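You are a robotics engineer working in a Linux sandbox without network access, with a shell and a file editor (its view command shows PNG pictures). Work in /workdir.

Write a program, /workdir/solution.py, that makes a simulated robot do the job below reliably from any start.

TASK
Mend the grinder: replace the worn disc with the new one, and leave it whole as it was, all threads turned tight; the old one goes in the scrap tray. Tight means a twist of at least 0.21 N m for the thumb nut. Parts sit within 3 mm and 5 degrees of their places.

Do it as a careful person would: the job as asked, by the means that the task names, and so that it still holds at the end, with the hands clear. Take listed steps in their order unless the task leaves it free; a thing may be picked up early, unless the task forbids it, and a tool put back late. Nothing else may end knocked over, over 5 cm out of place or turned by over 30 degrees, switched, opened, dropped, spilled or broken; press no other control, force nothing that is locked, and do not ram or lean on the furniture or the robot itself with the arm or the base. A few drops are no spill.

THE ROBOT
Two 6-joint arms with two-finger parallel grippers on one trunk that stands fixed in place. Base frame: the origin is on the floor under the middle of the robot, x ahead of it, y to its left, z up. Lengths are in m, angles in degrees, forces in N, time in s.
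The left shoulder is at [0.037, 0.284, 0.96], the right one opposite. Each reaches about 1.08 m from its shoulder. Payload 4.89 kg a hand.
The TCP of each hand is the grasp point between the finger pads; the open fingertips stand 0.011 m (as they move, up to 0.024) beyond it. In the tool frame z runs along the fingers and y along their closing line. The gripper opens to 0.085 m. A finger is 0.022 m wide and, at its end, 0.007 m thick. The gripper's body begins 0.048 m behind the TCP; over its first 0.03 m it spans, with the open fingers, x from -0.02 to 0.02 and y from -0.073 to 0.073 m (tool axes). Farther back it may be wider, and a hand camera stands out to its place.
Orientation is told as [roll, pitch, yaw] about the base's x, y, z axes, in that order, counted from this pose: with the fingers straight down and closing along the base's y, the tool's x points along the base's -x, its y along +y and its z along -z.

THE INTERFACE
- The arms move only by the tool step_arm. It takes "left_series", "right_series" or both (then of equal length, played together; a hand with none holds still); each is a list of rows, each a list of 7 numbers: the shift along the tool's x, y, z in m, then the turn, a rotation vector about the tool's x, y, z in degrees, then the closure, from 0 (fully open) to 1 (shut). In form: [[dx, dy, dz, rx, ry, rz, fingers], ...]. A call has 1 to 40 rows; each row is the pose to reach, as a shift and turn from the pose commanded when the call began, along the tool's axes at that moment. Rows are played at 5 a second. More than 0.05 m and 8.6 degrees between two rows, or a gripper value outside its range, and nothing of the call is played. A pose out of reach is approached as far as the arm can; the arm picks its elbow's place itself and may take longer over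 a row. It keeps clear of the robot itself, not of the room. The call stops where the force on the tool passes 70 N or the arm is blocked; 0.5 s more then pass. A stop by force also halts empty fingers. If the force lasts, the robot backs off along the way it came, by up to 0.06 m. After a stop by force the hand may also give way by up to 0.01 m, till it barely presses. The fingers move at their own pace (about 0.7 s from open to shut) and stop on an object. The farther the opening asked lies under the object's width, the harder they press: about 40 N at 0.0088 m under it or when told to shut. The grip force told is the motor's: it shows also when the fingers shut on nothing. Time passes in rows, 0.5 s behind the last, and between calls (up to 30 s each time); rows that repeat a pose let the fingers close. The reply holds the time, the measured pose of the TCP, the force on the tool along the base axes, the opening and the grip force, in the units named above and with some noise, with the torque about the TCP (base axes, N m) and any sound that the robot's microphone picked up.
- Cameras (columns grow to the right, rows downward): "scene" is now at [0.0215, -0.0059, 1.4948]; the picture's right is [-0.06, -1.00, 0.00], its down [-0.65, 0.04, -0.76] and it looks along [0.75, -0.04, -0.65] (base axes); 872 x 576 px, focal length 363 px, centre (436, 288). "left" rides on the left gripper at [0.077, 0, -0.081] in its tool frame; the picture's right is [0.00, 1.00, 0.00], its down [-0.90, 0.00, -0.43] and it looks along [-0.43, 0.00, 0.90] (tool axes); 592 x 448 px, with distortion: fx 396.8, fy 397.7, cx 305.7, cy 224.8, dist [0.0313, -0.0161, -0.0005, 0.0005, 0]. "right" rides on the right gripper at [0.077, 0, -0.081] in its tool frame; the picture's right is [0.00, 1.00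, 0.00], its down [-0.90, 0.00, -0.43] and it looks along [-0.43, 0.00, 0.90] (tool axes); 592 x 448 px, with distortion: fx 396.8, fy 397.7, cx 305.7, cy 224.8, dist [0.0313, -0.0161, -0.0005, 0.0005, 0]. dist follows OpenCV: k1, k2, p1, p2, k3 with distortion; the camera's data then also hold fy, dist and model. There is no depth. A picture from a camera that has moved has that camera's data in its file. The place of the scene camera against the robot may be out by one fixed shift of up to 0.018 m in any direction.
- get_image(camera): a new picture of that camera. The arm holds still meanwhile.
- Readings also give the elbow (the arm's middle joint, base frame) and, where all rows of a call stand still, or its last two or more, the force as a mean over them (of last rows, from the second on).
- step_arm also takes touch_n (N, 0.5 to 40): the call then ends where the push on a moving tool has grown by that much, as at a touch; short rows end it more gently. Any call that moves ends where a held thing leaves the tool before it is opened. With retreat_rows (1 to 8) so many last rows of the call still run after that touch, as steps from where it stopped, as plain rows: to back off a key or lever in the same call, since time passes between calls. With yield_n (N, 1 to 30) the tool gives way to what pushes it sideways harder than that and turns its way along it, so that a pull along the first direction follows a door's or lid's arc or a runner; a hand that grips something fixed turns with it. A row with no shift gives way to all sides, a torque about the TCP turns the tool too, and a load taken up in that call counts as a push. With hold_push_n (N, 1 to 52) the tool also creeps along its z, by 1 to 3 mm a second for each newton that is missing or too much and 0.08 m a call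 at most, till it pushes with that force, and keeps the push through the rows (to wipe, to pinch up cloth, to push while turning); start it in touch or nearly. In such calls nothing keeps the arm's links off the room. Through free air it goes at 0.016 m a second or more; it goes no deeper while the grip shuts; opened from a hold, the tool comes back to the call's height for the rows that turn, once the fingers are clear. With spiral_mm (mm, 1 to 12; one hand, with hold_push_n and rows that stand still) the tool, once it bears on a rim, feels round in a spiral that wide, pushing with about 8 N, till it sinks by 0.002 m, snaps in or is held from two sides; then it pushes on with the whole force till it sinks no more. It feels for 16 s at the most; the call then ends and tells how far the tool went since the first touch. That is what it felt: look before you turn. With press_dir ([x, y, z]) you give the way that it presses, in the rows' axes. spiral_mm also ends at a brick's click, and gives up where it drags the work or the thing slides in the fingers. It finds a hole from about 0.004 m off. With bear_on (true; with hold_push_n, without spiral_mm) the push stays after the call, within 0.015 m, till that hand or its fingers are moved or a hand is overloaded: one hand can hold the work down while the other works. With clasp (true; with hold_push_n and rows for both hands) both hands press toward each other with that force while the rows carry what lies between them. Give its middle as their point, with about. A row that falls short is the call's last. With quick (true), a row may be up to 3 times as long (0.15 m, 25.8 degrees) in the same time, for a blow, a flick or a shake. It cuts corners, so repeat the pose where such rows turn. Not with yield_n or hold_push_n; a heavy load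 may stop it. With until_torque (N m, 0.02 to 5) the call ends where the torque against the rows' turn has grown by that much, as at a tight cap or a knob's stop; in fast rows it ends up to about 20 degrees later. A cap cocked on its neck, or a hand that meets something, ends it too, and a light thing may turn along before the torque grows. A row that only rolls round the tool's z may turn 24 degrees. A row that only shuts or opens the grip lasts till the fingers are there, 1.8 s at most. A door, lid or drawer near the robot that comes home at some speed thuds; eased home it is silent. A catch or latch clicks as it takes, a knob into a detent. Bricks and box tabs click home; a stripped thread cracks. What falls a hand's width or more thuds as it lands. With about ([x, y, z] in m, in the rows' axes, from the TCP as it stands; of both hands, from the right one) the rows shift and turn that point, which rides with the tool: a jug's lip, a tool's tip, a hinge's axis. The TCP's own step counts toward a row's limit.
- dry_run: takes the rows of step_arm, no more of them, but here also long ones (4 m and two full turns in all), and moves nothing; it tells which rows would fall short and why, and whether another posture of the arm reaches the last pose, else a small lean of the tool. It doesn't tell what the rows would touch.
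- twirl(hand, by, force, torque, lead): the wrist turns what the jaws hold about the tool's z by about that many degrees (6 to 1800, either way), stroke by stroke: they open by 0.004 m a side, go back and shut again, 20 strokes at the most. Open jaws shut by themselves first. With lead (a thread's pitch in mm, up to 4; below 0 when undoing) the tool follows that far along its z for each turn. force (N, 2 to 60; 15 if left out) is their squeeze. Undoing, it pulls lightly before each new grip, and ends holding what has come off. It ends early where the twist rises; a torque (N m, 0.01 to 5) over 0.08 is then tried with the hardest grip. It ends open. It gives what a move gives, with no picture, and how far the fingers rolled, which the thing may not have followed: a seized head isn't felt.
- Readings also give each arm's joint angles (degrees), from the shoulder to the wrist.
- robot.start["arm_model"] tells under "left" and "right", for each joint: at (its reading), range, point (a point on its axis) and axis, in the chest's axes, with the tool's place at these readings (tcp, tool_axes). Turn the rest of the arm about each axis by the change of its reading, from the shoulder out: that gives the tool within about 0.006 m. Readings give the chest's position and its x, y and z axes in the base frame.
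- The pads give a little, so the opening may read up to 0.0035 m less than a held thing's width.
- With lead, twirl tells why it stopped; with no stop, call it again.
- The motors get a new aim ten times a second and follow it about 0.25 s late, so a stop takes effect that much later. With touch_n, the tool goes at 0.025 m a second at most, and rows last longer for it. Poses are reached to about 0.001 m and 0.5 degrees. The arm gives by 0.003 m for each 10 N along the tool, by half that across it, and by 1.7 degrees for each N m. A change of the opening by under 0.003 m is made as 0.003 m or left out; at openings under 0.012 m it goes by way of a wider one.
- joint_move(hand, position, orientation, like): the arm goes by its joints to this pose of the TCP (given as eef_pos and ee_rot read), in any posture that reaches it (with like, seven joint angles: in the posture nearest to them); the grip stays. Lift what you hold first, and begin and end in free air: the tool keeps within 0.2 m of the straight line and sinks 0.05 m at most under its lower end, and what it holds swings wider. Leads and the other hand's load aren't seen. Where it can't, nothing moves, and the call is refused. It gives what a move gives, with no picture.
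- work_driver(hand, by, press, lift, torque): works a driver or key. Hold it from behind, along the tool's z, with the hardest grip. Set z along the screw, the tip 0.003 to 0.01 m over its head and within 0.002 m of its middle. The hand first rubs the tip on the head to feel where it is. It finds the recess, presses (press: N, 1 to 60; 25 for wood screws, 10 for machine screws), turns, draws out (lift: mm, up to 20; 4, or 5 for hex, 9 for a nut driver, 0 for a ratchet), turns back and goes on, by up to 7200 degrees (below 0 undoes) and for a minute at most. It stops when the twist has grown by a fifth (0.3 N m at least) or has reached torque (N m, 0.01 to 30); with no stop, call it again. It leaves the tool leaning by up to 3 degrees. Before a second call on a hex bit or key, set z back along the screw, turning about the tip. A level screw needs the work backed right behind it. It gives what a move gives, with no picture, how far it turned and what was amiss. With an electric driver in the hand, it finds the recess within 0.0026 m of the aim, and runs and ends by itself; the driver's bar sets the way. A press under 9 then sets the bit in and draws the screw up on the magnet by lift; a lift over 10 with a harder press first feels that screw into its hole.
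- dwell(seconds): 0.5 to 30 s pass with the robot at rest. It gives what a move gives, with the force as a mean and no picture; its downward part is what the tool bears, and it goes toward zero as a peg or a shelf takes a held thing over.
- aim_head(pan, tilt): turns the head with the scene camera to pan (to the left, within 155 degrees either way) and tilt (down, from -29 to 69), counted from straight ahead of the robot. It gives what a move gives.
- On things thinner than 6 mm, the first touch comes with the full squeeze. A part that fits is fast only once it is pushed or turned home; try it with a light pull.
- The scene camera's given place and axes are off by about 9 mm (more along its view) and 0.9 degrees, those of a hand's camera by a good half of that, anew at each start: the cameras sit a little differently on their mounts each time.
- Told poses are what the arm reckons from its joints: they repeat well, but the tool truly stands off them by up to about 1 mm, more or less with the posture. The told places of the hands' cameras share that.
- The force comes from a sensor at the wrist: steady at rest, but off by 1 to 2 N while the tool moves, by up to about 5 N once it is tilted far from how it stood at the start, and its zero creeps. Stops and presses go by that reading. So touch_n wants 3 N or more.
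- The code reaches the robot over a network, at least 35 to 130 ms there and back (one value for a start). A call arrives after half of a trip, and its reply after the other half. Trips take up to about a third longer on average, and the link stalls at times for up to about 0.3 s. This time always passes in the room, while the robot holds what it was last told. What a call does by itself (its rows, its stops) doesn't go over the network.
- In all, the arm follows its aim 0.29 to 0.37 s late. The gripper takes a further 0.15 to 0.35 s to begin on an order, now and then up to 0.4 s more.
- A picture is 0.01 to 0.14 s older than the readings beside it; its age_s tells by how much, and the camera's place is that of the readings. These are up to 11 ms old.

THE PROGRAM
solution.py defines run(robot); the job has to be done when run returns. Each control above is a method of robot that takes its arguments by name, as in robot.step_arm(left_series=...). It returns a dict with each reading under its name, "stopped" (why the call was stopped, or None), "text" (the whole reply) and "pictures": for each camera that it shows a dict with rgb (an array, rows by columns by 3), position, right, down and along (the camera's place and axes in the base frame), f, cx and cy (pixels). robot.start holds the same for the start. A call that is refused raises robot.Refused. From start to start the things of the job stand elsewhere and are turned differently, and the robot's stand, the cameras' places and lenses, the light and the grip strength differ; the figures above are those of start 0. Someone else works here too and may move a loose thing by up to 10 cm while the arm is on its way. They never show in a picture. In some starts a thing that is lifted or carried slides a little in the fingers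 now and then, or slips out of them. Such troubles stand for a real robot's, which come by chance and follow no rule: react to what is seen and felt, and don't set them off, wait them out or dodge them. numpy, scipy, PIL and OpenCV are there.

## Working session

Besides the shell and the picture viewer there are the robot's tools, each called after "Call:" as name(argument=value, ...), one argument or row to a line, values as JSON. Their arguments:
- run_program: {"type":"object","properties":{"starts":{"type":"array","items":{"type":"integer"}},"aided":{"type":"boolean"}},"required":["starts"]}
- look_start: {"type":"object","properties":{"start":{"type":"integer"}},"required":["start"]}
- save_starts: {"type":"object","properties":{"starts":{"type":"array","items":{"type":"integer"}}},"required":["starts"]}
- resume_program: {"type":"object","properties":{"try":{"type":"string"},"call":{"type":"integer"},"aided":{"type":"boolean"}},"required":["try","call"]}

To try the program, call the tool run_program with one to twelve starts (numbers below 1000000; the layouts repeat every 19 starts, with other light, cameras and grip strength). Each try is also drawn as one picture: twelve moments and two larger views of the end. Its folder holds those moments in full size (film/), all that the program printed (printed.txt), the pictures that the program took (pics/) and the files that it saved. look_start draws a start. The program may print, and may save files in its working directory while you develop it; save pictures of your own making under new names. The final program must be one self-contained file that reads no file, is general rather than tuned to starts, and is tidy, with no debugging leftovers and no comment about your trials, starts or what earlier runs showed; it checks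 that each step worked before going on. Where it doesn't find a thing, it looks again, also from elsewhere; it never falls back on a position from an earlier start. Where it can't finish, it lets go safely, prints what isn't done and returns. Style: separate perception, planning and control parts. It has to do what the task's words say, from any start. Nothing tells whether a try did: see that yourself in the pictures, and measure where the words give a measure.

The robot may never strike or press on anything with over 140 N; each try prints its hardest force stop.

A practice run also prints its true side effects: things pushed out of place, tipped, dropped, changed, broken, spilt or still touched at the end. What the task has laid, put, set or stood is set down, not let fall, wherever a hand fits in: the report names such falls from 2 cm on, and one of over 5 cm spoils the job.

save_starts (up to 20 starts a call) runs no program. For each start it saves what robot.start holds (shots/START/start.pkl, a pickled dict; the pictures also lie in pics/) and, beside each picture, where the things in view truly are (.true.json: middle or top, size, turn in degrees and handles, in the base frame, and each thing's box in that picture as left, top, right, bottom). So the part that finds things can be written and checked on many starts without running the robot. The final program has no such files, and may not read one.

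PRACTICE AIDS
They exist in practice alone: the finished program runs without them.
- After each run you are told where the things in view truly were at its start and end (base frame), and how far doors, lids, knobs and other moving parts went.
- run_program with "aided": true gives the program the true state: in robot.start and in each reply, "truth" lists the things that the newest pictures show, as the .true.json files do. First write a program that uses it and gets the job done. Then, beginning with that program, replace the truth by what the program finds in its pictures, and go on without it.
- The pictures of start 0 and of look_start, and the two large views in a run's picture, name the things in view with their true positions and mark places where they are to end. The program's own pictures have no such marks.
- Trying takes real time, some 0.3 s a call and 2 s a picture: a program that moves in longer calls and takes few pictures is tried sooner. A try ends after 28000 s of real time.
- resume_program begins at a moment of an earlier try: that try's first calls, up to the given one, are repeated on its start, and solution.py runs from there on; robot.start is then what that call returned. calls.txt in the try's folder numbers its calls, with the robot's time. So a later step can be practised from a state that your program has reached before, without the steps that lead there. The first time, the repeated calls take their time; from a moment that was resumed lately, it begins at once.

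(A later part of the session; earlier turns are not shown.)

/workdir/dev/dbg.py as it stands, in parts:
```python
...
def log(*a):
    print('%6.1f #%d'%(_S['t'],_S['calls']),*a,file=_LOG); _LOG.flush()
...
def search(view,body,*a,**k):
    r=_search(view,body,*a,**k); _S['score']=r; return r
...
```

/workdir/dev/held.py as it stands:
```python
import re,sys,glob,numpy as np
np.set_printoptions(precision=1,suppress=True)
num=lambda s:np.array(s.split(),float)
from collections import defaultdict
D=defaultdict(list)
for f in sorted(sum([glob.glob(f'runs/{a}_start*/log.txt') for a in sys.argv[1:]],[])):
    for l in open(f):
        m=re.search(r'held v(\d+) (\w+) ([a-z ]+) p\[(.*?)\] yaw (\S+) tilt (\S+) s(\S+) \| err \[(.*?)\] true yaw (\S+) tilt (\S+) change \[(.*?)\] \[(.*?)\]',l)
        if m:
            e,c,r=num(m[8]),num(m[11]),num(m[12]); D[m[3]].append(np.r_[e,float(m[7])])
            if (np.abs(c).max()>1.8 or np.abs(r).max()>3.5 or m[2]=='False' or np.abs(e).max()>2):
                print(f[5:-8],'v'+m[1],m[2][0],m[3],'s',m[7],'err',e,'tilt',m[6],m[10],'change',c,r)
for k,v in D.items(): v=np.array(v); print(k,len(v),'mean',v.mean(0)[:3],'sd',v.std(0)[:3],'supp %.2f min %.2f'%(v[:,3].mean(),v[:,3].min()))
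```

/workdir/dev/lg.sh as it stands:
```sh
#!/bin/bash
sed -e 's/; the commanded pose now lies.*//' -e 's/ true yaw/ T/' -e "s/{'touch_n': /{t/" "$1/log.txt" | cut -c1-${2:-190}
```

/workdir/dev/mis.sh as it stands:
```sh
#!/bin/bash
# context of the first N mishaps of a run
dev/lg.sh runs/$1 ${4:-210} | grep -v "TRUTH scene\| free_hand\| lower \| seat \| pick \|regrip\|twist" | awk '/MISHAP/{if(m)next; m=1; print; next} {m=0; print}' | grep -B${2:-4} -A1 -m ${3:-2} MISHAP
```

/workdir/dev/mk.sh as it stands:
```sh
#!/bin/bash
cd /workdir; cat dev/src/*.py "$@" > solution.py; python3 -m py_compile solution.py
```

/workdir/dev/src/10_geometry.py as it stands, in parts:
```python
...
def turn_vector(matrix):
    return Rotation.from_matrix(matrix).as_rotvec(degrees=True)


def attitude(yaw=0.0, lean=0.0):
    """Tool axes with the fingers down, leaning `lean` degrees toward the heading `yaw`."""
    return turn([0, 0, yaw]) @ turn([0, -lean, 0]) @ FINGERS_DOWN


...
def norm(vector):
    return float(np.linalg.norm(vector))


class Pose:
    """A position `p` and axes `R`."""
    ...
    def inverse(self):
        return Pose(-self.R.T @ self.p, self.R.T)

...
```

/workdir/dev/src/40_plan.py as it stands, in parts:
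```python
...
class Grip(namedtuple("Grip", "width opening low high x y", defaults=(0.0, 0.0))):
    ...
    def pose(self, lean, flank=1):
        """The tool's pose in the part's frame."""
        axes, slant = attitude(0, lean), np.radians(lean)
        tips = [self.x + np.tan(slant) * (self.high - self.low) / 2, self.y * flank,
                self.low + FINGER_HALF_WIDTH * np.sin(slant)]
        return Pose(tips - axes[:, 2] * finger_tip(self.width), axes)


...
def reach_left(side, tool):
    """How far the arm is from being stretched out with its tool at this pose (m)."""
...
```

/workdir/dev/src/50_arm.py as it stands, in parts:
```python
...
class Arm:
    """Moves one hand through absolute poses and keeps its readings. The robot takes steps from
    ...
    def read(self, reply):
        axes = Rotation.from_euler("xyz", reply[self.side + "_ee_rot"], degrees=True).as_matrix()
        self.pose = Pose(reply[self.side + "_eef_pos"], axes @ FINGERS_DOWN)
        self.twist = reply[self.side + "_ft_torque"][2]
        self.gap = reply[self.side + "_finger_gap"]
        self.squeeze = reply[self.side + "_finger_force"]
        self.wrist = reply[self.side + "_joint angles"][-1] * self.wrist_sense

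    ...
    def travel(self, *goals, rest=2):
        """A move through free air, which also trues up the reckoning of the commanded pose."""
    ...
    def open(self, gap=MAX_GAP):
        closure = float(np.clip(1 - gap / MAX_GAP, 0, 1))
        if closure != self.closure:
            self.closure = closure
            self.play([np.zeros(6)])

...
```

Call:
run_program(
  starts=[6,9,11,12,16,18,19,20,22,23,26,24],
  aided=true,
)

```text
start 6: the program ran to its end; ended at 794 s after 402 calls; force stops 0; side effects: none; picture: runs/022_start6/film.png
truly, at the start (base frame, m): new disc middle [0.86, 0.219, 0.752], turned -39.0 degrees; clamp washer middle [0.8, 0.0, 0.831], turned -90.0 degrees; splash guard middle [0.8, 0.0, 0.822], turned -90.0 degrees; drip feeder middle [0.865, -0.005, 0.89], turned -90.0 degrees; thumb nut middle [0.8, 0.0, 0.844], turned -90.0 degrees; worn disc middle [0.8, 0.0, 0.814], turned -90.0 degrees; lap scrap top [0.761, -0.218, 0.744], turned -81.0 degrees; scrap tray middle [0.761, -0.218, 0.754], turned -81.0 degrees
truly, at the end (base frame, m): new disc middle [0.8, -0.001, 0.814], turned -38.0 degrees; clamp washer middle [0.799, 0.0, 0.831], turned -89.0 degrees; splash guard middle [0.801, -0.001, 0.822], turned -91.0 degrees; drip feeder middle [0.865, -0.005, 0.89], turned -90.0 degrees; thumb nut middle [0.8, 0.0, 0.844], turned -14.0 degrees; worn disc middle [0.762, -0.218, 0.756], turned -90.0 degrees; lap scrap top [0.761, -0.218, 0.744], turned -81.0 degrees
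The thumb nut took a twist of 0.37 N m.
The grinder is whole again with the new disc, and the worn one is in the scrap tray.

start 9: the program ran to its end; ended at 799 s after 400 calls; force stops 0; side effects: none; picture: runs/022_start9/film.png
truly, at the start (base frame, m): new disc middle [0.787, 0.216, 0.752], turned -92.0 degrees; clamp washer middle [0.8, 0.0, 0.831], turned -90.0 degrees; splash guard middle [0.8, 0.0, 0.822], turned -90.0 degrees; drip feeder middle [0.865, -0.005, 0.89], turned -90.0 degrees; thumb nut middle [0.8, 0.0, 0.844], turned -90.0 degrees; worn disc middle [0.8, 0.0, 0.814], turned -90.0 degrees; lap scrap top [0.787, -0.262, 0.744], turned -110.0 degrees; scrap tray middle [0.787, -0.262, 0.754], turned -110.0 degrees
truly, at the end (base frame, m): new disc middle [0.8, 0.0, 0.814], turned -93.0 degrees; clamp washer middle [0.799, 0.0, 0.831], turned -90.0 degrees; splash guard middle [0.8, 0.0, 0.822], turned -90.0 degrees; drip feeder middle [0.865, -0.005, 0.89], turned -90.0 degrees; thumb nut middle [0.8, 0.0, 0.844], turned 25.0 degrees; worn disc middle [0.787, -0.261, 0.756], turned -105.0 degrees; lap scrap top [0.787, -0.262, 0.744], turned -110.0 degrees
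The thumb nut took a twist of 0.51 N m.
Trying again: the drip feeder has been moved.
The grinder is whole again with the new disc, and the worn one is in the scrap tray.

start 11: the program ran to its end; ended at 795 s after 391 calls; force stops 0; side effects: none; picture: runs/022_start11/film.png
truly, at the start (base frame, m): new disc middle [0.849, 0.294, 0.752], turned 49.0 degrees; clamp washer middle [0.8, -0.05, 0.831], turned -90.0 degrees; splash guard middle [0.8, -0.05, 0.822], turned -90.0 degrees; drip feeder middle [0.865, -0.055, 0.89], turned -90.0 degrees; thumb nut middle [0.8, -0.05, 0.844], turned -90.0 degrees; worn disc middle [0.8, -0.05, 0.814], turned -90.0 degrees; lap scrap top [0.852, -0.322, 0.744], turned -105.0 degrees; scrap tray middle [0.852, -0.322, 0.754], turned -105.0 degrees
truly, at the end (base frame, m): new disc middle [0.8, -0.05, 0.814], turned 50.0 degrees; clamp washer middle [0.8, -0.051, 0.831], turned -90.0 degrees; splash guard middle [0.801, -0.05, 0.822], turned -92.0 degrees; drip feeder middle [0.865, -0.055, 0.89], turned -90.0 degrees; thumb nut middle [0.8, -0.05, 0.844], turned -71.0 degrees; worn disc middle [0.852, -0.322, 0.756], turned -105.0 degrees; lap scrap top [0.852, -0.322, 0.744], turned -105.0 degrees
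The thumb nut took a twist of 0.35 N m.
The grinder is whole again with the new disc, and the worn one is in the scrap tray.

start 12: the program ran to its end; ended at 801 s after 393 calls; force stops 0; side effects: none; picture: runs/022_start12/film.png
truly, at the start (base frame, m): new disc middle [0.761, 0.145, 0.752], turned 39.0 degrees; clamp washer middle [0.8, -0.05, 0.831], turned -90.0 degrees; splash guard middle [0.8, -0.05, 0.822], turned -90.0 degrees; drip feeder middle [0.865, -0.055, 0.89], turned -90.0 degrees; thumb nut middle [0.8, -0.05, 0.844], turned -90.0 degrees; worn disc middle [0.8, -0.05, 0.814], turned -90.0 degrees; lap scrap top [0.744, -0.246, 0.744], turned -89.0 degrees; scrap tray middle [0.744, -0.246, 0.754], turned -89.0 degrees
truly, at the end (base frame, m): new disc middle [0.8, -0.05, 0.814], turned 39.0 degrees; clamp washer middle [0.8, -0.05, 0.831], turned -90.0 degrees; splash guard middle [0.801, -0.05, 0.822], turned -91.0 degrees; drip feeder middle [0.865, -0.055, 0.89], turned -90.0 degrees; thumb nut middle [0.8, -0.05, 0.844], turned -13.0 degrees; worn disc middle [0.744, -0.246, 0.756], turned -90.0 degrees; lap scrap top [0.744, -0.246, 0.744], turned -89.0 degrees
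The thumb nut took a twist of 0.34 N m.
The grinder is whole again with the new disc, and the worn one is in the scrap tray.

start 16: the program ran to its end; ended at 817 s after 407 calls; force stops 0; side effects: none; picture: runs/022_start16/film.png
truly, at the start (base frame, m): new disc middle [0.738, 0.263, 0.752], turned 172.0 degrees; clamp washer middle [0.8, 0.0, 0.831], turned -90.0 degrees; splash guard middle [0.8, 0.0, 0.822], turned -90.0 degrees; drip feeder middle [0.865, -0.005, 0.89], turned -90.0 degrees; thumb nut middle [0.8, 0.0, 0.844], turned -90.0 degrees; worn disc middle [0.8, 0.0, 0.814], turned -90.0 degrees; lap scrap top [0.829, -0.279, 0.744], turned -75.0 degrees
truly, at the end (base frame, m): new disc middle [0.799, 0.0, 0.814], turned 170.0 degrees; clamp washer middle [0.8, 0.0, 0.831], turned -90.0 degrees; splash guard middle [0.8, 0.0, 0.822], turned -98.0 degrees; drip feeder middle [0.865, -0.006, 0.89], turned -90.0 degrees; thumb nut middle [0.8, 0.0, 0.844], turned -15.0 degrees; worn disc middle [0.83, -0.279, 0.756], turned -74.0 degrees; lap scrap top [0.829, -0.279, 0.744], turned -75.0 degrees
The thumb nut took a twist of 0.39 N m.
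The grinder is whole again with the new disc, and the worn one is in the scrap tray.

start 18: the program ran to its end; ended at 802 s after 388 calls; force stops 0; side effects: none; picture: runs/022_start18/film.png
truly, at the start (base frame, m): new disc middle [0.75, 0.291, 0.752], turned -101.0 degrees; clamp washer middle [0.8, 0.0, 0.831], turned -90.0 degrees; splash guard middle [0.8, 0.0, 0.822], turned -90.0 degrees; drip feeder middle [0.865, -0.005, 0.89], turned -90.0 degrees; thumb nut middle [0.8, 0.0, 0.844], turned -90.0 degrees; worn disc middle [0.8, 0.0, 0.814], turned -90.0 degrees; lap scrap top [0.818, -0.249, 0.744], turned -87.0 degrees; scrap tray middle [0.818, -0.249, 0.754], turned -87.0 degrees
truly, at the end (base frame, m): new disc middle [0.799, -0.001, 0.814], turned -102.0 degrees; clamp washer middle [0.799, 0.0, 0.831], turned -90.0 degrees; splash guard middle [0.8, 0.001, 0.822], turned -89.0 degrees; drip feeder middle [0.865, -0.005, 0.89], turned -90.0 degrees; thumb nut middle [0.8, 0.0, 0.844], turned 26.0 degrees; worn disc middle [0.82, -0.248, 0.756], turned -90.0 degrees; lap scrap top [0.818, -0.249, 0.744], turned -87.0 degrees
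The thumb nut took a twist of 0.39 N m.
The grinder is whole again with the new disc, and the worn one is in the scrap tray.

start 19: the program ran to its end; ended at 925 s after 460 calls; force stops 0; side effects: none; picture: runs/022_start19/film.png
truly, at the start (base frame, m): new disc middle [0.762, 0.191, 0.752], turned 129.0 degrees; clamp washer middle [0.8, 0.0, 0.831], turned -90.0 degrees; splash guard middle [0.8, 0.0, 0.822], turned -90.0 degrees; drip feeder middle [0.865, -0.005, 0.89], turned -90.0 degrees; thumb nut middle [0.8, 0.0, 0.844], turned -90.0 degrees; worn disc middle [0.8, 0.0, 0.814], turned -90.0 degrees; lap scrap top [0.774, -0.21, 0.744], turned -105.0 degrees; scrap tray middle [0.774, -0.21, 0.754], turned -105.0 degrees
truly, at the end (base frame, m): new disc middle [0.801, 0.0, 0.814], turned 128.0 degrees; clamp washer middle [0.8, 0.0, 0.831], turned -90.0 degrees; splash guard middle [0.801, -0.001, 0.822], turned -91.0 degrees; drip feeder middle [0.865, -0.006, 0.89], turned -90.0 degrees; thumb nut middle [0.8, 0.0, 0.844], turned -15.0 degrees; worn disc middle [0.774, -0.21, 0.756], turned -105.0 degrees; lap scrap top [0.774, -0.21, 0.744], turned -105.0 degrees
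The thumb nut took a twist of 0.37 N m.
Trying again: the right arm was stopped on its way.
Trying again: the drip feeder has been moved.
Trying again: the drip feeder has been moved.
Trying again: the drip feeder has been moved.
Trying again: the drip feeder has been moved.
Stopped: the drip feeder has been moved. Not done: put the drip feeder on.

start 20: the program ran to its end; ended at 825 s after 406 calls; force stops 0; side effects: none; picture: runs/022_start20/film.png
truly, at the start (base frame, m): new disc middle [0.852, 0.293, 0.752], turned 137.0 degrees; clamp washer middle [0.85, 0.1, 0.831], turned -90.0 degrees; splash guard middle [0.85, 0.1, 0.822], turned -90.0 degrees; drip feeder middle [0.915, 0.095, 0.89], turned -90.0 degrees; thumb nut middle [0.85, 0.1, 0.844], turned -90.0 degrees; worn disc middle [0.85, 0.1, 0.814], turned -90.0 degrees; lap scrap top [0.866, -0.145, 0.744], turned -100.0 degrees; scrap tray middle [0.866, -0.145, 0.754], turned -100.0 degrees
truly, at the end (base frame, m): new disc middle [0.849, 0.1, 0.814], turned 142.0 degrees; clamp washer middle [0.85, 0.1, 0.831], turned -90.0 degrees; splash guard middle [0.851, 0.1, 0.822], turned -90.0 degrees; drip feeder middle [0.915, 0.095, 0.89], turned -90.0 degrees; thumb nut middle [0.85, 0.1, 0.844], turned 27.0 degrees; worn disc middle [0.867, -0.146, 0.756], turned -90.0 degrees; lap scrap top [0.866, -0.145, 0.744], turned -100.0 degrees
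The thumb nut took a twist of 0.37 N m.
Trying again: the splash guard isn't in the fingers.
The grinder is whole again with the new disc, and the worn one is in the scrap tray.

start 22: the program ran to its end; ended at 764 s after 377 calls; force stops 0; side effects: none; picture: runs/022_start22/film.png
truly, at the start (base frame, m): new disc middle [0.787, 0.33, 0.752], turned -133.0 degrees; clamp washer middle [0.8, 0.05, 0.831], turned -90.0 degrees; splash guard middle [0.8, 0.05, 0.822], turned -90.0 degrees; drip feeder middle [0.865, 0.045, 0.89], turned -90.0 degrees; thumb nut middle [0.8, 0.05, 0.844], turned -90.0 degrees; worn disc middle [0.8, 0.05, 0.814], turned -90.0 degrees; lap scrap top [0.713, -0.196, 0.744], turned -81.0 degrees; scrap tray middle [0.713, -0.196, 0.754], turned -81.0 degrees
truly, at the end (base frame, m): new disc middle [0.799, 0.05, 0.814], turned -133.0 degrees; clamp washer middle [0.8, 0.049, 0.831], turned -90.0 degrees; splash guard middle [0.801, 0.05, 0.822], turned -93.0 degrees; drip feeder middle [0.865, 0.045, 0.89], turned -90.0 degrees; thumb nut middle [0.8, 0.05, 0.844], turned 24.0 degrees; worn disc middle [0.713, -0.196, 0.756], turned -90.0 degrees; lap scrap top [0.713, -0.196, 0.744], turned -81.0 degrees
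The thumb nut took a twist of 0.45 N m.
The grinder is whole again with the new disc, and the worn one is in the scrap tray.

start 23: the program ran to its end; ended at 767 s after 401 calls; force stops 0; side effects: none; picture: runs/022_start23/film.png
truly, at the start (base frame, m): new disc middle [0.824, 0.188, 0.752], turned 104.0 degrees; clamp washer middle [0.8, 0.0, 0.831], turned -90.0 degrees; splash guard middle [0.8, 0.0, 0.822], turned -90.0 degrees; drip feeder middle [0.865, -0.005, 0.89], turned -90.0 degrees; thumb nut middle [0.8, 0.0, 0.844], turned -90.0 degrees; worn disc middle [0.8, 0.0, 0.814], turned -90.0 degrees; lap scrap top [0.867, -0.197, 0.744], turned -83.0 degrees; scrap tray middle [0.867, -0.197, 0.754], turned -83.0 degrees
truly, at the end (base frame, m): new disc middle [0.8, 0.0, 0.814], turned 114.0 degrees; clamp washer middle [0.8, 0.0, 0.831], turned -90.0 degrees; splash guard middle [0.8, -0.001, 0.822], turned -91.0 degrees; drip feeder middle [0.865, -0.005, 0.89], turned -90.0 degrees; thumb nut middle [0.8, 0.0, 0.844], turned -15.0 degrees; worn disc middle [0.867, -0.197, 0.756], turned -90.0 degrees; lap scrap top [0.867, -0.197, 0.744], turned -83.0 degrees
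The thumb nut took a twist of 0.38 N m.
The grinder is whole again with the new disc, and the worn one is in the scrap tray.

start 26: the program ran to its end; ended at 767 s after 391 calls; force stops 0; side effects: none; picture: runs/022_start26/film.png
truly, at the start (base frame, m): new disc middle [0.807, 0.123, 0.752], turned 173.0 degrees; clamp washer middle [0.8, -0.1, 0.831], turned -90.0 degrees; splash guard middle [0.8, -0.1, 0.822], turned -90.0 degrees; drip feeder middle [0.865, -0.105, 0.89], turned -90.0 degrees; thumb nut middle [0.8, -0.1, 0.844], turned -90.0 degrees; worn disc middle [0.8, -0.1, 0.814], turned -90.0 degrees; lap scrap top [0.843, -0.335, 0.744], turned -76.0 degrees; scrap tray middle [0.843, -0.335, 0.754], turned -76.0 degrees
truly, at the end (base frame, m): new disc middle [0.8, -0.1, 0.814], turned 173.0 degrees; clamp washer middle [0.8, -0.101, 0.831], turned -90.0 degrees; splash guard middle [0.8, -0.101, 0.822], turned -92.0 degrees; drip feeder middle [0.865, -0.105, 0.89], turned -90.0 degrees; thumb nut middle [0.8, -0.1, 0.844], turned -14.0 degrees; worn disc middle [0.843, -0.335, 0.756], turned -67.0 degrees; lap scrap top [0.843, -0.335, 0.744], turned -76.0 degrees
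The thumb nut took a twist of 0.35 N m.
The grinder is whole again with the new disc, and the worn one is in the scrap tray.

start 24: the program ran to its end; ended at 817 s after 407 calls; force stops 0; side effects: none; picture: runs/022_start24/film.png
truly, at the start (base frame, m): new disc middle [0.865, 0.21, 0.752], turned -22.0 degrees; clamp washer middle [0.8, 0.0, 0.831], turned -90.0 degrees; splash guard middle [0.8, 0.0, 0.822], turned -90.0 degrees; drip feeder middle [0.865, -0.005, 0.89], turned -90.0 degrees; thumb nut middle [0.8, 0.0, 0.844], turned -90.0 degrees; worn disc middle [0.8, 0.0, 0.814], turned -90.0 degrees; lap scrap top [0.783, -0.276, 0.744], turned -69.0 degrees
truly, at the end (base frame, m): new disc middle [0.8, 0.0, 0.814], turned -23.0 degrees; clamp washer middle [0.8, -0.001, 0.831], turned -90.0 degrees; splash guard middle [0.8, 0.0, 0.822], turned -91.0 degrees; drip feeder middle [0.865, -0.005, 0.89], turned -90.0 degrees; thumb nut middle [0.8, 0.0, 0.844], turned -13.0 degrees; worn disc middle [0.784, -0.276, 0.756], turned -74.0 degrees; lap scrap top [0.783, -0.276, 0.744], turned -69.0 degrees
The thumb nut took a twist of 0.35 N m.
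The grinder is whole again with the new disc, and the worn one is in the scrap tray.
```

```bash
cd /workdir && dev/lg.sh runs/022_start19 200 | sed -n '/mount drip/,$p' | grep -v "free_hand\|TRUTH" | head -32; echo; dev/mis.sh 022_start20 7 1 200; dev/lg.sh runs/022_start20 400 | grep -A7 -m1 "TRUTH scene" | cut -c1-330; echo; dev/mis.sh 022_start9 3 1;  dev/lg.sh runs/022_start9 400 | grep -A9 -m1 "TRUTH scene" | cut -c1-200
```

```text
 743.9 #381 mount drip feeder
 743.9 #381 pick drip feeder 
 750.1 #383   detect v98 True score 0.75 drip feeder p[ 731.  -429.6  741. ] yaw 0.4 tilt 0.0 s0.97 | err [ 0.5 -0.5  0.5] T -90.0 tilt 0 0.2s
 756.8 #387   detect v99 True score 0.57 drip feeder p[ 730.6 -429.4  740.5] yaw 0.3 tilt 0.0 s0.93 | err [ 0.1 -0.3  0. ] T -90.0 tilt 0 0.4s
 761.0 #390   held v100 True drip feeder p[ 730.5 -429.7  740.6] yaw 0.4 tilt 0.4 s0.90 | err [ 0.9 -0.5  0.3] T -90.0 tilt 0 change [-1.8  0.2 -0.5] [-0.2 -0.3 -0. ] 1.1s
 763.3 #391   -> right lean 15 yaw 0 goal [846.8   0.  860.8] yaw 0
 763.3 #391 seat [846.8   0.  860.8]
 769.5 #393   held v101 True drip feeder p[848.3   0.2 917.2] yaw 0.3 tilt 4.8 s0.91 | err [0.2 0.2 1.3] T -90.0 tilt 5 change [ 1.3 -0.3 -4.7] [ 0.2 -4.5 -0. ] 0.1s
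 771.4 #394 lower [846.8   0.  860.8]
 774.6 #395    . right [898.6   0.7 921.5] gap 0.02 F [-0.1, 0.3, 0.8] {t4.0} row 13 (right hand): touch
 774.6 #396   held v102 True drip feeder p[846.7   0.4 887. ] yaw 0.2 tilt 0.1 s0.90 | err [0.1 0.5 0.6] T -90.0 tilt 0 change [-0.  -0.1  0. ] [-0.1  0.   0. ] 0.0s
 774.6 #396   -> high 26.2
 780.1 #397    . right [898.3  -0.3 895.6] gap 0.02 F [0.2, -0.2, 0.2] {'hold_push_n': 6, 'spiral_mm': 4} row 5 (right hand): it sank and bears again, or is held from two sides; the commanded pose is 
 780.1 #397   -> drip feeder p[846.6  -0.5 860.9] yaw 0.1 tilt 0.5 s0.90 | err [ -0.1  -0.5 -25.5] T -90.0 tilt 0
 782.8 #399   MISHAP in mount the right arm was stopped on its way
 795.8 #407 mount drip feeder
 795.8 #407 pick drip feeder 
 804.5 #409   detect v104 True score 0.73 drip feeder p[846.3  -0.3 861. ] yaw 0.3 tilt 0.5 s0.61 | err [0.6 0.7 1.7] T -90.0 tilt 2 0.2s
 810.1 #412   detect v105 False score 0.49 drip feeder p[846.3  -0.3 861. ] yaw 0.3 tilt 0.5 s0.50 | err [0.6 0.7 1.7] T -90.0 tilt 2 0.5s
 810.1 #412   MISHAP in pick the drip feeder has been moved
 810.1 #412   MISHAP in mount the drip feeder has been moved
 822.0 #418 mount drip feeder
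 822.0 #418 pick drip feeder 
 830.8 #420   detect v107 True score 0.75 drip feeder p[844.7  -0.1 860.8] yaw -0.2 tilt 0.5 s0.67 | err [-1.   0.7  1.4] T -90.0 tilt 2 0.2s
 836.4 #423   detect v108 False score 0.48 drip feeder p[844.7  -0.1 860.8] yaw -0.2 tilt 0.5 s0.50 | err [-1.   0.7  1.4] T -90.0 tilt 2 0.4s
 836.4 #423   MISHAP in pick the drip feeder has been moved
 836.4 #423   MISHAP in mount the drip feeder has been moved
 848.1 #429 mount drip feeder
 848.1 #429 pick drip feeder 
 856.8 #431   detect v110 True score 0.72 drip feeder p[846.2  -0.5 861.2] yaw 0.3 tilt 0.5 s0.60 | err [0.5 0.5 1.8] T -90.0 tilt 2 0.2s
 862.4 #434   detect v111 False score 0.44 drip feeder p[846.2  -0.5 861.2] yaw 0.3 tilt 0.5 s0.51 | err [0.5 0.5 1.8] T -90.0 tilt 2 0.4s
 862.4 #434   MISHAP in pick the drip feeder has been moved

 691.0 #340   detect v87 True score 0.69 thumb nut p[850.2  99.9 834.7] yaw -0.4 tilt 0.0 s0.81 | err [ 0.2 -0.1 -0.3] T 27.0 tilt 0 0.1s
 691.0 #340 mount splash guard
 698.1 #342   detect v88 True score 0.69 splash guard p[873.3 609.5 740.1] yaw 0.1 tilt 0.0 s0.97 | err [ 0.3 -0.5  0.1] T -90.0 tilt 0 0.1s
 704.2 #346   detect v89 True score 0.62 splash guard p[872.6 609.7 740.1] yaw 0.1 tilt 0.0 s0.83 | err [-0.4 -0.3  0.1] T -90.0 tilt 0 0.1s
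 708.0 #349   held v90 True splash guard p[873.  610.1 740.6] yaw 0.2 tilt 0.6 s0.99 | err [-0.2 -0.8  0.6] T -90.0 tilt 0 change [-0.1  0.2 -0.2] [-0.2 -0.6 -0. ] 0.0s
 709.3 #350   -> left lean 0 yaw 0 goal [850.   99.5 801.7] yaw 0
 711.1 #351    . left [870.2 598.6 889.7] gap 0.0 F [0.0, -0.3, -0.4] {} row 5 (left hand): the held thing left the tool; the commanded pose is now the measured one 
 711.1 #351   MISHAP in mount the splash guard isn't in the fingers
 711.1 #353    TRUTH left new disc [849, 100, 814] y142.0 t0; clamp washer [850, 100, 831] y-90.0 t0; splash guard [873, 629, 760] y-90.0 t0; drip feeder [833, 464, 771] y-90.0 t0; thumb nut [850, 100
 711.1 #352    TRUTH scene new disc [849, 100, 814] y142.0 t0; clamp washer [850, 100, 831] y-90.0 t0; splash guard [873, 629, 760] y-90.0 t0; drip feeder [833, 464, 771] y-90.0 t0; thumb nut [850, 100, 844] y27.0 t0; worn disc [867, -146, 756] y-90.0 t0; lap scrap [866, -145, 744] y-100.0 tNone
 711.1 #353    TRUTH left new disc [849, 100, 814] y142.0 t0; clamp washer [850, 100, 831] y-90.0 t0; splash guard [873, 629, 760] y-90.0 t0; drip feeder [833, 464, 771] y-90.0 t0; thumb nut [850, 100, 844] y27.0 t0; worn disc [867, -146, 756] y-90.0 t0; lap scrap [866, -145, 744] y-100.0 tNone
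 711.1 #353 free_hand
 723.0 #359 mount splash guard
 723.0 #359 pick splash guard 
 729.2 #361   detect v92 False score 0.15 splash guard p[870.2 553.3 837.3] yaw 0.2 tilt 0.6 s0.00 | err [ -3.  -75.6  97.3] T -90.0 tilt 0 0.1s
 732.4 #363   detect v93 False score 0.00 splash guard p[870.2 553.3 837.3] yaw 0.2 tilt 0.6 s0.00 | err [ -3.  -75.6  97.3] T -90.0 tilt 0 0.0s
 732.4 #363 hunt splash guard

 713.9 #360 mount drip feeder
 726.7 #363   detect v97 True score 0.77 drip feeder p[ 729.3 -480.7  740.1] yaw -0.7 tilt 0.0 s0.98 | err [-0.2  0.1 -0.4] T -90.0 tilt 0 0.2s
 733.1 #367   detect v98 False score 0.00 drip feeder p[ 729.3 -480.7  740.1] yaw -0.7 tilt 0.0 s0.00 | err [ 4.8 75.1 -0.4] T -48.0 tilt 0 0.3s
 733.1 #367   MISHAP in mount the drip feeder has been moved
 733.1 #369    TRUTH right new disc [800, 0, 814] y-93.0 t0; clamp washer [799, 0, 831] y-90.0 t0; splash guard [800, 0, 822] y-90.0 t0; drip feeder [744, -561, 771] y-48.0 t0; thumb nut [800, 0, 844] y25.0 t0;
 733.1 #368    TRUTH scene new disc [800, 0, 814] y-93.0 t0; clamp washer [799, 0, 831] y-90.0 t0; splash guard [800, 0, 822] y-90.0 t0; drip feeder [744, -561, 771] y-48.0 t0; thumb nut [800, 0, 844]
 733.1 #369    TRUTH right new disc [800, 0, 814] y-93.0 t0; clamp washer [799, 0, 831] y-90.0 t0; splash guard [800, 0, 822] y-90.0 t0; drip feeder [744, -561, 771] y-48.0 t0; thumb nut [800, 0, 844]
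 733.1 #369 free_hand
 740.1 #372 mount drip feeder
 740.1 #372 pick drip feeder 
 744.8 #374   detect v100 False score 0.00 drip feeder p[ 729.3 -480.7  740.1] yaw -0.7 tilt 0.0 s0.00 | err [ 4.8 75.1 -0.4] T -48.0 tilt 0 0.2s
 747.9 #376   detect v101 False score 0.00 drip feeder p[ 729.3 -480.7  740.1] yaw -0.7 tilt 0.0 s0.00 | err [ 4.8 75.1 -0.4] T -48.0 tilt 0 0.2s
 747.9 #376 hunt drip feeder
 751.1 #378   detect v102 True score 0.44 drip feeder p[ 726.4 -570.9  739.4] yaw 57.1 tilt 0.0 s0.86 | err [-2.8  3.7 -1.1] T -48.0 tilt 0 1.1s
 755.0 #380   detect v103 True score 0.72 drip feeder p[ 726.3 -570.7  739.3] yaw 41.7 tilt 0.0 s0.97 | err [ 0.2 -0.4 -1.2] T -48.0 tilt 0 0.2s
```

```bash
cd /workdir && python3 dev/held.py 022; grep -c spiral runs/022*/log.txt | tr '\n' ' '; for d in runs/022_*; do echo -n "${d:9} "; grep -h "twist" $d/log.txt | awk '{printf "%s ", $NF}' | awk '{n=NF; s=n>14?n-13:1; printf "(%d) ",n; for(i=s;i<=n;i++) printf "%s ",$i}'; echo; done
```

```text
022_start16 v25 T splash guard s 0.88 err [ 0.8 -1.   1.6] tilt 0.8 1 change [ 0.3  0.4 -3.4] [0.7 0.4 0. ]
022_start16 v101 T drip feeder s 0.89 err [-0.5 -0.3 -0.1] tilt 2.0 2 change [ 0.5 -0.1 -2. ] [ 0.  -1.8  0. ]
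022_start19 v20 T drip feeder s 0.93 err [ 1.4 -1.3  1.5] tilt 4.8 5 change [ 1.6 -0.3 -5.1] [ 0.3 -4.9  0. ]
022_start19 v24 T splash guard s 0.95 err [1.2 0.4 2.1] tilt 0.4 0 change [ 0.7 -0.6  0.5] [ 0.4 -0.3 -0. ]
022_start19 v25 T splash guard s 0.98 err [ 1.1 -0.7  2.6] tilt 0.2 1 change [-0.  -0.2  0.2] [-0.  -0.1 -0. ]
022_start19 v82 T thumb nut s 0.94 err [0.3 0.6 0.6] tilt 0.5 0 change [-0.4 -0.1 -3.6] [-0.   0.9  0. ]
022_start19 v101 T drip feeder s 0.91 err [0.2 0.2 1.3] tilt 4.8 5 change [ 1.3 -0.3 -4.7] [ 0.2 -4.5 -0. ]
022_start20 v19 T drip feeder s 0.93 err [-0.7  0.2  0.9] tilt 3.8 4 change [ 1.3 -0.  -4.2] [ 0.3 -3.9  0. ]
022_start20 v48 T thumb nut s 1.00 err [-0.6  0.3  0.5] tilt 0.2 0 change [-0.6  0.  -3.3] [-0.   0.2 -0. ]
022_start23 v70 T new disc s 0.97 err [ 0.  -0.   0.1] tilt 0.4 0 change [-2.7 -0.  -1. ] [ 0.  -0.5  0. ]
022_start26 v25 T splash guard s 0.97 err [0.7 0.3 2.1] tilt 0.3 0 change [ 0.  -0.1  0.4] [-0.  -0.2 -0. ]
drip feeder 58 mean [-0.3 -0.1  0.2] sd [0.6 0.5 0.7] supp 0.91 min 0.82
splash guard 49 mean [ 0.1 -0.1  0.9] sd [0.5 0.5 0.7] supp 0.94 min 0.76
thumb nut 48 mean [ 0.1 -0.2  0.2] sd [0.4 0.4 0.6] supp 0.98 min 0.93
clamp washer 52 mean [ 0.5 -0.1 -0.3] sd [0.5 0.4 0.6] supp 0.92 min 0.82
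worn disc 24 mean [-0.3 -0.1  0.4] sd [0.4 0.5 0.6] supp 0.84 min 0.77
new disc 32 mean [-0.4 -0.3  0.3] sd [0.5 0.5 0.6] supp 0.92 min 0.85
runs/022_start11/log.txt:3 runs/022_start12/log.txt:1 runs/022_start16/log.txt:2 runs/022_start18/log.txt:1 runs/022_start19/log.txt:2 runs/022_start20/log.txt:2 runs/022_start22/log.txt:2 runs/022_start23/log.txt:2 runs/022_start24/log.txt:3 runs/022_start26/log.txt:0 runs/022_start6/log.txt:2 runs/022_start9/log.txt:2 start11 (4) 0.15 0.24 0.23 0.36 
start12 (15) 0.18 0.16 0.14 0.12 0.07 0.13 0.15 0.16 0.22 0.27 0.25 0.3 0.29 0.34 
start16 (20) 0.2 0.18 0.16 0.15 0.14 0.11 0.13 0.19 0.22 0.22 0.26 0.26 0.29 0.37 
start18 (5) 0.12 0.15 0.26 0.31 0.41 
start19 (20) 0.22 0.22 0.18 0.17 0.14 0.13 0.15 0.16 0.16 0.22 0.26 0.25 0.31 0.37 
start20 (4) 0.19 0.15 0.31 0.38 
start22 (1) 0.46 
start23 (18) 0.24 0.19 0.16 0.12 0.07 0.07 0.1 0.16 0.18 0.2 0.23 0.29 0.3 0.38 
start24 (18) 0.21 0.22 0.17 0.16 0.13 0.12 0.14 0.15 0.17 0.19 0.18 0.25 0.26 0.34 
start26 (13) 0.14 0.11 0.05 0.1 0.13 0.14 0.18 0.19 0.2 0.16 0.27 0.27 0.32 
start6 (19) 0.21 0.21 0.18 0.14 0.13 0.11 0.09 0.14 0.16 0.23 0.22 0.26 0.28 0.38 
start9 (1) 0.52 
```

```bash
cd /workdir && grep -n "^39[789]\|^ *39[789]" runs/022_start19/calls.txt | cut -c1-400; head -c 600 runs/022_start19/calls.txt; echo; grep -h -B3 spiral runs/022*/log.txt | grep "held v" | awk '{print $6,$7}' | sort | uniq -c;  grep -h -B2 spiral runs/022*/log.txt | grep -v "^--" | cut -c1-175 | sed 's/  */ /g' | grep "held\|high" | paste - - | sed 's/held v[0-9]* True//; s/p\[[^]]*\]//; s/change.*s\t/ /' | cut -c1-140
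```

```text
397:397 780.1 s step_arm
398:398 781.5 s step_arm
399:399 782.8 s step_arm
1 2.9 s step_arm
2 6.5 s step_arm
3 7.6 s aim_head
4 7.7 s get_image
5 13.2 s step_arm
6 13.3 s get_image
7 15.5 s step_arm
8 15.6 s get_image
9 18.1 s step_arm
10 18.2 s get_image
11 20.4 s step_arm
12 20.4 s get_image
13 23.6 s step_arm
14 23.7 s get_image
15 26.4 s step_arm
16 26.5 s get_image
17 29.1 s step_arm
18 29.2 s get_image
19 36.4 s step_arm
20 41.5 s step_arm
21 41.6 s get_image
22 44.0 s step_arm
23 44.1 s get_image
24 46.6 s step_arm
25 46.9 s get_image
26 49.7 s step_arm
27 49.8 s get_image
28 52.9 s step_arm
29 53.0 s get_image
30 55.2 s step_arm
31 55.3 s get_image
32 57.8 s 
      4 clamp washer
     10 drip feeder
      8 new disc
 502.0 #245  new disc  yaw 0.0 tilt 0.3 s0.92 | err [-1.3 -0.8 0.9] true yaw 49.0 tilt 0   502.0 #245 -> high 28.0
 511.4 #246 . left [799. -50.7 835.8] gap 0.0392 F [0.5, 0.0, 1.6] {'hold_push_n': 6, 'spiral_mm': 4} row 5 (left hand): it sank and bears a
 554.9 #267 -> high 3.8	 560.8 #268 . right [800.7 -50.5 852.3] gap 0.0353 F [0.8, 1.1, 0.4] {'hold_push_n': 6, 'spiral_mm': 4} row 5 (right
 775.0 #385  drip feeder  yaw -0.1 tilt 0.2 s0.87 | err [-0.4 0.6 1.5] true yaw -90.0 tilt 0   775.0 #385 -> high 26.1
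 781.1 #386 . right [896.2 -50. 893.6] gap 0.02 F [0.1, 0.6, 2.5] {'hold_push_n': 6, 'spiral_mm': 4} row 5 (right hand): it sank and bears a
 764.2 #387 -> high 22.8	 494.3 #245  new disc  yaw -0.1 tilt 0.1 s0.88 | err [ 0. -0.3 0.4] true yaw 172.0 tilt 0 change [-0. -0. 0.1] [ 0.
 494.3 #245 -> high 27.6	 506.3 #246 . left [799.1 -0.2 836. ] gap 0.0389 F [-0.8, -0.1, 0.1] {'hold_push_n': 6, 'spiral_mm': 4} row 5 (left
 795.5 #401  drip feeder  yaw 0.1 tilt 0.1 s0.89 | err [-0.4 -0. -0.2] true yaw -90.0 tilt 0   795.5 #401 -> high 23.5
 802.6 #402 . right [895.8 -0.5 893.9] gap 0.0199 F [1.5, 1.2, -1.2] {'hold_push_n': 6, 'spiral_mm': 4} row 5 (right hand): it sank and bear
 778.7 #382 -> high 26.3	 787.5 #383 . right [895.2 0.2 894. ] gap 0.02 F [1.8, 0.8, 2.2] {'hold_push_n': 6, 'spiral_mm': 4} row 5 (right ha
 534.1 #263  clamp washer  yaw 0.5 tilt 0.2 s0.90 | err [1.3 0.3 0.7] true yaw -89.0 tilt 0   534.1 #263 -> high 4.4
 540.4 #264 . right [801.4 0.7 852.7] gap 0.0352 F [-0.3, -0.3, -0.2] {'hold_push_n': 6, 'spiral_mm': 4} row 5 (right hand): it sank and bea
 774.6 #396 -> high 26.2	 780.1 #397 . right [898.3 -0.3 895.6] gap 0.02 F [0.2, -0.2, 0.2] {'hold_push_n': 6, 'spiral_mm': 4} row 5 (right 
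 482.4 #237  new disc  yaw -0.1 tilt 1.1 s0.88 | err [-0.5 -0.3 -0.2] true yaw 141.0 tilt 1   482.4 #237 -> high 28.1
 494.8 #238 . left [850. 99.8 835. ] gap 0.0393 F [0.7, -0.1, 1.1] {'hold_push_n': 6, 'spiral_mm': 4} row 5 (left hand): it sank and bears a
 803.6 #400 -> high 26.4	 810.8 #401 . left [945.1 99.8 893.6] gap 0.0199 F [0.2, -1.0, 1.3] {'hold_push_n': 6, 'spiral_mm': 4} row 5 (left 
 494.4 #243  new disc  yaw 0.1 tilt 0.4 s0.88 | err [-0.4 -0.6 1.5] true yaw -133.0 tilt 1   494.4 #243 -> high 29.0
 502.7 #244 . left [799.9 49.5 835. ] gap 0.0396 F [1.2, -0.2, 1.4] {'hold_push_n': 6, 'spiral_mm': 4} row 5 (left hand): it sank and bears 
 741.7 #371 -> high 24.7	 750.2 #372 . left [895.1 49.6 893.3] gap 0.0202 F [1.1, 0.2, 1.0] {'hold_push_n': 6, 'spiral_mm': 4} row 5 (left h
 467.3 #243  new disc  yaw 0.6 tilt 0.4 s0.92 | err [-0.6 -0.3 0.3] true yaw 114.0 tilt 1   467.3 #243 -> high 43.3
 475.1 #244 . left [803. -0.2 836.4] gap 0.0368 F [0.1, -0.4, 0.2] {'hold_push_n': 6, 'spiral_mm': 4} row 5 (left hand): it sank and bears a
 746.1 #395 -> high 23.5	 753.0 #396 . right [895.2 -1.1 893.7] gap 0.02 F [-1.3, -0.6, 1.1] {'hold_push_n': 6, 'spiral_mm': 4} row 5 (right
 495.8 #245  new disc  yaw -0.1 tilt 0.2 s0.90 | err [ 0.2 -0.2 -0.3] true yaw -23.0 tilt 0   495.8 #245 -> high 29.1
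 502.1 #246 . left [798.7 0. 834.2] gap 0.0363 F [0.0, -0.3, 1.0] {'hold_push_n': 6, 'spiral_mm': 4} row 5 (left hand): it sank and bears ag
 546.0 #267 -> high 4.1	 551.6 #268 . right [800.4 -0.9 851.8] gap 0.0353 F [0.3, 1.1, 0.5] {'hold_push_n': 6, 'spiral_mm': 4} row 5 (right 
 794.6 #401  drip feeder  yaw -0.1 tilt 0.1 s0.86 | err [-0.4 -0.9 0.1] true yaw -90.0 tilt 0   794.6 #401 -> high 26.0
 803.6 #402 . right [895.5 0.4 893.3] gap 0.0201 F [-0.8, -0.3, 1.9] {'hold_push_n': 6, 'spiral_mm': 4} row 5 (right hand): it sank and bear
 478.2 #243 -> high 27.5	 495.3 #244 . left [800.2 -0.5 833.9] gap 0.0392 F [-0.9, 0.9, 0.4] {'hold_push_n': 6, 'spiral_mm': 4} row 5 (left 
 539.3 #265  clamp washer  yaw 0.4 tilt 0.2 s0.88 | err [-0.5 0. -1.2] true yaw -90.0 tilt 0   539.3 #265 -> high 4.1
 548.9 #266 . right [798.4 -0.3 850. ] gap 0.0353 F [-0.4, -1.0, 1.2] {'hold_push_n': 6, 'spiral_mm': 4} row 5 (right hand): it sank and bea
 498.9 #247 -> high 28.2	 508.8 #248 . left [800. -1. 834.8] gap 0.0396 F [0.5, -0.4, 0.1] {'hold_push_n': 6, 'spiral_mm': 4} row 5 (left ha
 780.2 #394  drip feeder  yaw -0.1 tilt 0.3 s0.92 | err [-1. 0.5 0.1] true yaw -90.0 tilt 0   780.2 #394 -> high 26.1
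 785.2 #395 . right [894.6 -0.1 892.1] gap 0.02 F [-0.1, 0.1, 1.2] {'hold_push_n': 6, 'spiral_mm': 4} row 5 (right hand): it sank and bears 
```

```bash
cd /workdir && grep -c spiral runs/021*/log.txt | sed 's/.*://' | tr '\n' ' '; echo; cat > dev/seat.py <<'E'
import re,sys,glob,numpy as np
num=lambda s:np.array(s.split(),float)
np.set_printoptions(precision=1,suppress=True)
# true offset of the part from its true seat when it is lined up above it, and the first height felt
for name in ('new disc','clamp washer','drip feeder'):
  print(name)
  for f in sorted(sum([glob.glob(f'runs/{a}_start*/log.txt') for a in sys.argv[1:]],[])):
    L=open(f).read().split('\n')
    for i,l in enumerate(L):
        m=re.search(r' seat \[(.*?)\]',l)
        if m and name in ''.join(L[i+1:i+3]):
            goal=num(m[1]); h=re.search(r'p\[(.*?)\].*err \[(.*?)\]',''.join(L[i+1:i+3]))
            if not h: continue
            hi=[re.search(r'high (\S+)',x) for x in L[i:i+8]]; hi=[x[1] for x in hi if x]
            true=np.array([round((goal[0]-(46 if 'feed' in name else 0))/50)*50+(46 if 'feed' in name else 0),round(goal[1]/50)*50])
            print('  ',f[5:-8],'goal err',goal[:2]-true,'held err',num(h[2])[:2],'=> off',goal[:2]-true-num(h[2])[:2],'high',hi[:1])
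E
python3 dev/seat.py 022
```

```text
2 0 0 0 1 1 0 1 1 0 2 0 
new disc
   022_start11 goal err [-0.7 -1. ] held err [-1.4 -0.7] => off [ 0.7 -0.3] high ['28.0']
   022_start12 goal err [ 0.1 -0.1] held err [-0.7 -0.3] => off [0.8 0.2] high ['0.2']
   022_start16 goal err [ 0.4 -0.7] held err [ 0.3 -0.8] => off [0.1 0.1] high ['27.6']
   022_start18 goal err [-0.1 -0.2] held err [-0.8  0.1] => off [ 0.7 -0.3] high ['0.1']
   022_start19 goal err [-0.3 -0.9] held err [-0.5 -0.5] => off [ 0.2 -0.4] high ['0.4']
   022_start20 goal err [ 0.  -0.5] held err [-0.9  0.2] => off [ 0.9 -0.7] high ['28.1']
   022_start22 goal err [ 0.4 -0.7] held err [-0.7 -0.4] => off [ 1.1 -0.3] high ['29.0']
   022_start23 goal err [ 0.3 -0.1] held err [-0.1 -0.2] => off [0.4 0.1] high ['43.3']
   022_start24 goal err [ 0.3 -0.1] held err [-0.2  0.4] => off [ 0.5 -0.5] high ['29.1']
   022_start26 goal err [ 0.2 -0.1] held err [ 0.2 -0.3] => off [0.  0.2] high ['0.2']
   022_start6 goal err [ 0.  -0.2] held err [-1.  -0.4] => off [1.  0.2] high ['27.5']
   022_start9 goal err [ 0.3 -0.7] held err [-0.  -1.1] => off [0.3 0.4] high ['28.2']
clamp washer
   022_start11 goal err [0.1 0. ] held err [ 0. -0.] => off [0.1 0. ] high ['3.8']
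   022_start12 goal err [ 0.1 -0.1] held err [ 0.7 -0.5] => off [-0.6  0.4] high ['-0.1']
   022_start16 goal err [ 0.1 -0.1] held err [0.1 0.3] => off [ 0.  -0.4] high ['-0.1']
   022_start18 goal err [-0.1 -0.2] held err [0.1 0.3] => off [-0.2 -0.5] high ['-0.2']
   022_start19 goal err [ 0.8 -0. ] held err [0.8 0. ] => off [-0. -0.] high ['4.4']
   022_start20 goal err [ 0.  -0.5] held err [ 0.3 -0.5] => off [-0.3  0. ] high ['0.1']
   022_start22 goal err [ 0.4 -0.7] held err [-0.  -0.3] => off [ 0.4 -0.4] high ['-0.0']
   022_start23 goal err [ 0.1 -0.7] held err [ 0.7 -0.9] => off [-0.6  0.2] high ['-0.2']
   022_start24 goal err [ 0.  -0.3] held err [ 0.8 -0.2] => off [-0.8 -0.1] high ['4.1']
   022_start26 goal err [ 0.2 -0.1] held err [ 0.5 -0.5] => off [-0.3  0.4] high ['-0.1']
   022_start6 goal err [-0.5 -0.1] held err [ 0.  -0.6] => off [-0.5  0.5] high ['4.1']
   022_start9 goal err [ 0.3 -0.7] held err [ 0.7 -0.3] => off [-0.4 -0.4] high ['0.0']
drip feeder
   022_start11 goal err [ 0.1 -0.1] held err [-1.   0.4] => off [ 1.1 -0.5] high ['26.1']
   022_start12 goal err [ 0.1 -0.2] held err [-0.9  0. ] => off [ 1.  -0.2] high ['22.8']
   022_start16 goal err [ 0.1 -0.2] held err [-0.5 -0.3] => off [0.6 0.1] high ['23.5']
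   022_start18 goal err [0.3 0.6] held err [ 0.1 -0.5] => off [0.2 1.1] high ['26.3']
   022_start19 goal err [0.8 0. ] held err [0.2 0.2] => off [ 0.6 -0.2] high ['26.2']
   022_start20 goal err [ 0.  -0.8] held err [-0.2  0.3] => off [ 0.2 -1.1] high ['26.4']
   022_start22 goal err [ 0.4 -0.8] held err [-0.6 -0.2] => off [ 1.  -0.6] high ['24.7']
   022_start23 goal err [ 0.1 -0.7] held err [ 0.1 -0.6] => off [ 0.  -0.1] high ['23.5']
   022_start24 goal err [ 0.  -0.3] held err [-1.1 -0.1] => off [ 1.1 -0.2] high ['26.0']
   022_start26 goal err [ 0.2 -0.3] held err [-0.3 -0.2] => off [ 0.5 -0.1] high ['1.3']
   022_start6 goal err [-0.5  0.1] held err [-0.4  0.5] => off [-0.1 -0.4] high ['-0.4']
   022_start9 goal err [-0.2 -0. ] held err [-0.8  0.2] => off [ 0.6 -0.2] high ['26.1']
```

```bash
cd /workdir && cat > dev/x1.py <<'E'

def run(robot):
    np.set_printoptions(precision=1,suppress=True)
    arm=Arm(robot,'right')
    def step(goal,rest=3):
        d=arm.aim.inverse()*goal; n=int(np.ceil(norm(d.p)/0.03))
        rows=[[*(d.p*k/n),0,0,0,0] for k in range(1,n+1)]; rows+=[rows[-1]]*rest
        r=robot.step_arm(right_series=rows); arm.read(r); arm.aim=goal
        print(goal.p*1e3,arm.pose.p*1e3,np.round(turn_vector(arm.pose.R@goal.R.T),1),'left %.1f'%(reach_left('right',goal)*1e3),r['stopped'],[l for l in r['text'].split('\n') if not l.startswith(('left_','right_','time','chest','head'))])
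    arm.travel(Pose([0.8,-0.1,1.05],attitude(0,10)))
    for x in (0.85,0.87,0.88,0.89,0.91,0.85,0.8): step(Pose([x,0,1.05],attitude(0,10)))
    arm.aim=arm.pose
    arm.travel(Pose([0.8,-0.1,1.05],attitude(0,10)))
    for x in (0.92,0.8): step(Pose([x,0,1.05],attitude(0,10)),0)
E
dev/mk.sh dev/x1.py
```

```text
(no output)
```

Call:
run_program(
  starts=[0],
  aided=true,
)

```text
start 0: the program ran to its end; ended at 17 s after 11 calls; force stops 0; side effects: none; picture: runs/023_start0/film.png
truly, at the start (base frame, m): new disc middle [0.762, 0.191, 0.752], turned 129.0 degrees; clamp washer middle [0.8, 0.0, 0.831], turned -90.0 degrees; splash guard middle [0.8, 0.0, 0.822], turned -90.0 degrees; drip feeder middle [0.865, -0.005, 0.89], turned -90.0 degrees; thumb nut middle [0.8, 0.0, 0.844], turned -90.0 degrees; worn disc middle [0.8, 0.0, 0.814], turned -90.0 degrees; lap scrap top [0.774, -0.21, 0.744], turned -105.0 degrees; scrap tray middle [0.774, -0.21, 0.754], turned -105.0 degrees
truly, at the end (base frame, m): new disc middle [0.762, 0.191, 0.752], turned 129.0 degrees; clamp washer middle [0.8, 0.0, 0.831], turned -90.0 degrees; splash guard middle [0.8, 0.0, 0.822], turned -90.0 degrees; drip feeder middle [0.865, -0.005, 0.89], turned -90.0 degrees; thumb nut middle [0.8, 0.0, 0.844], turned -90.0 degrees; worn disc middle [0.8, 0.0, 0.814], turned -90.0 degrees; lap scrap top [0.774, -0.21, 0.744], turned -105.0 degrees; scrap tray middle [0.774, -0.21, 0.754], turned -105.0 degrees; leaflet middle [1.072, -0.188, 0.873], turned -86.0 degrees
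[ 850.    0. 1050.] [ 849.8   -0.2 1050.2] [-0.2  0.1 -0.1] left 5.8 None ["right joints allow a turn about the tool's z of: [150.0, -190.0]"]
[ 870.    0. 1050.] [ 858.8   -0.1 1049.8] [-0.  -0.3 -0.1] left -10.6 None ['right hand out of reach, approached as far as the arm can: row 1 (row 1: joint 3 at its end (1 is at the shoulder); short by 0.011 m and 0.0 degrees)', "right joints allow a turn about the tool's z of: [150.0, -190.0]"]
[ 880.    0. 1050.] [ 860.3   -1.2 1049.5] [ 0.1 -0.4 -0.1] left -18.8 None ['right hand out of reach, approached as far as the arm can: row 1 (row 1: joint 3 at its end (1 is at the shoulder); short by 0.008 m and 0.0 degrees)', "right joints allow a turn about the tool's z of: [150.0, -190.0]"]
[ 890.    0. 1050.] [ 861.9   -1.7 1048.4] [ 0.1 -0.5 -0.1] left -27.1 None ['right hand out of reach, approached as far as the arm can: row 1 (row 1: joint 3 at its end (1 is at the shoulder); short by 0.008 m and 0.0 degrees)', "right joints allow a turn about the tool's z of: [150.0, -190.0]"]
[ 910.    0. 1050.] [ 863.3   -1.9 1048.5] [ 0.3 -0.7 -0. ] left -43.7 None ['right hand out of reach, approached as far as the arm can: row 1 (row 1: joint 3 at its end (1 is at the shoulder); short by 0.018 m and 0.0 degrees)', "right joints allow a turn about the tool's z of: [150.0, -190.0]"]
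[ 850.    0. 1050.] [ 803.2   -2.  1047.4] [ 0.2 -0.6 -0.1] left 5.8 None ["right joints allow a turn about the tool's z of: [150.0, -190.0]"]
[ 800.    0. 1050.] [ 753.3   -2.2 1047.2] [ 0.2 -0.6 -0.1] left 46.0 None ["right joints allow a turn about the tool's z of: [150.0, -190.0]"]
[ 920.    0. 1050.] [ 878.5  -34.3 1049.2] [ 0.3 -0.4  0.1] left -52.1 None ['right hand out of reach, approached as far as the arm can: row 5 (row 5: joint 3 at its end (1 is at the shoulder); short by 0.028 m and 0.0 degrees)', "right joints allow a turn about the tool's z of: [150.0, -190.0]"]
[ 800.    0. 1050.] [ 757.8  -34.4 1048. ] [ 0.3 -0.4 -0. ] left 46.0 None ["right joints allow a turn about the tool's z of: [150.0, -190.0]"]
```

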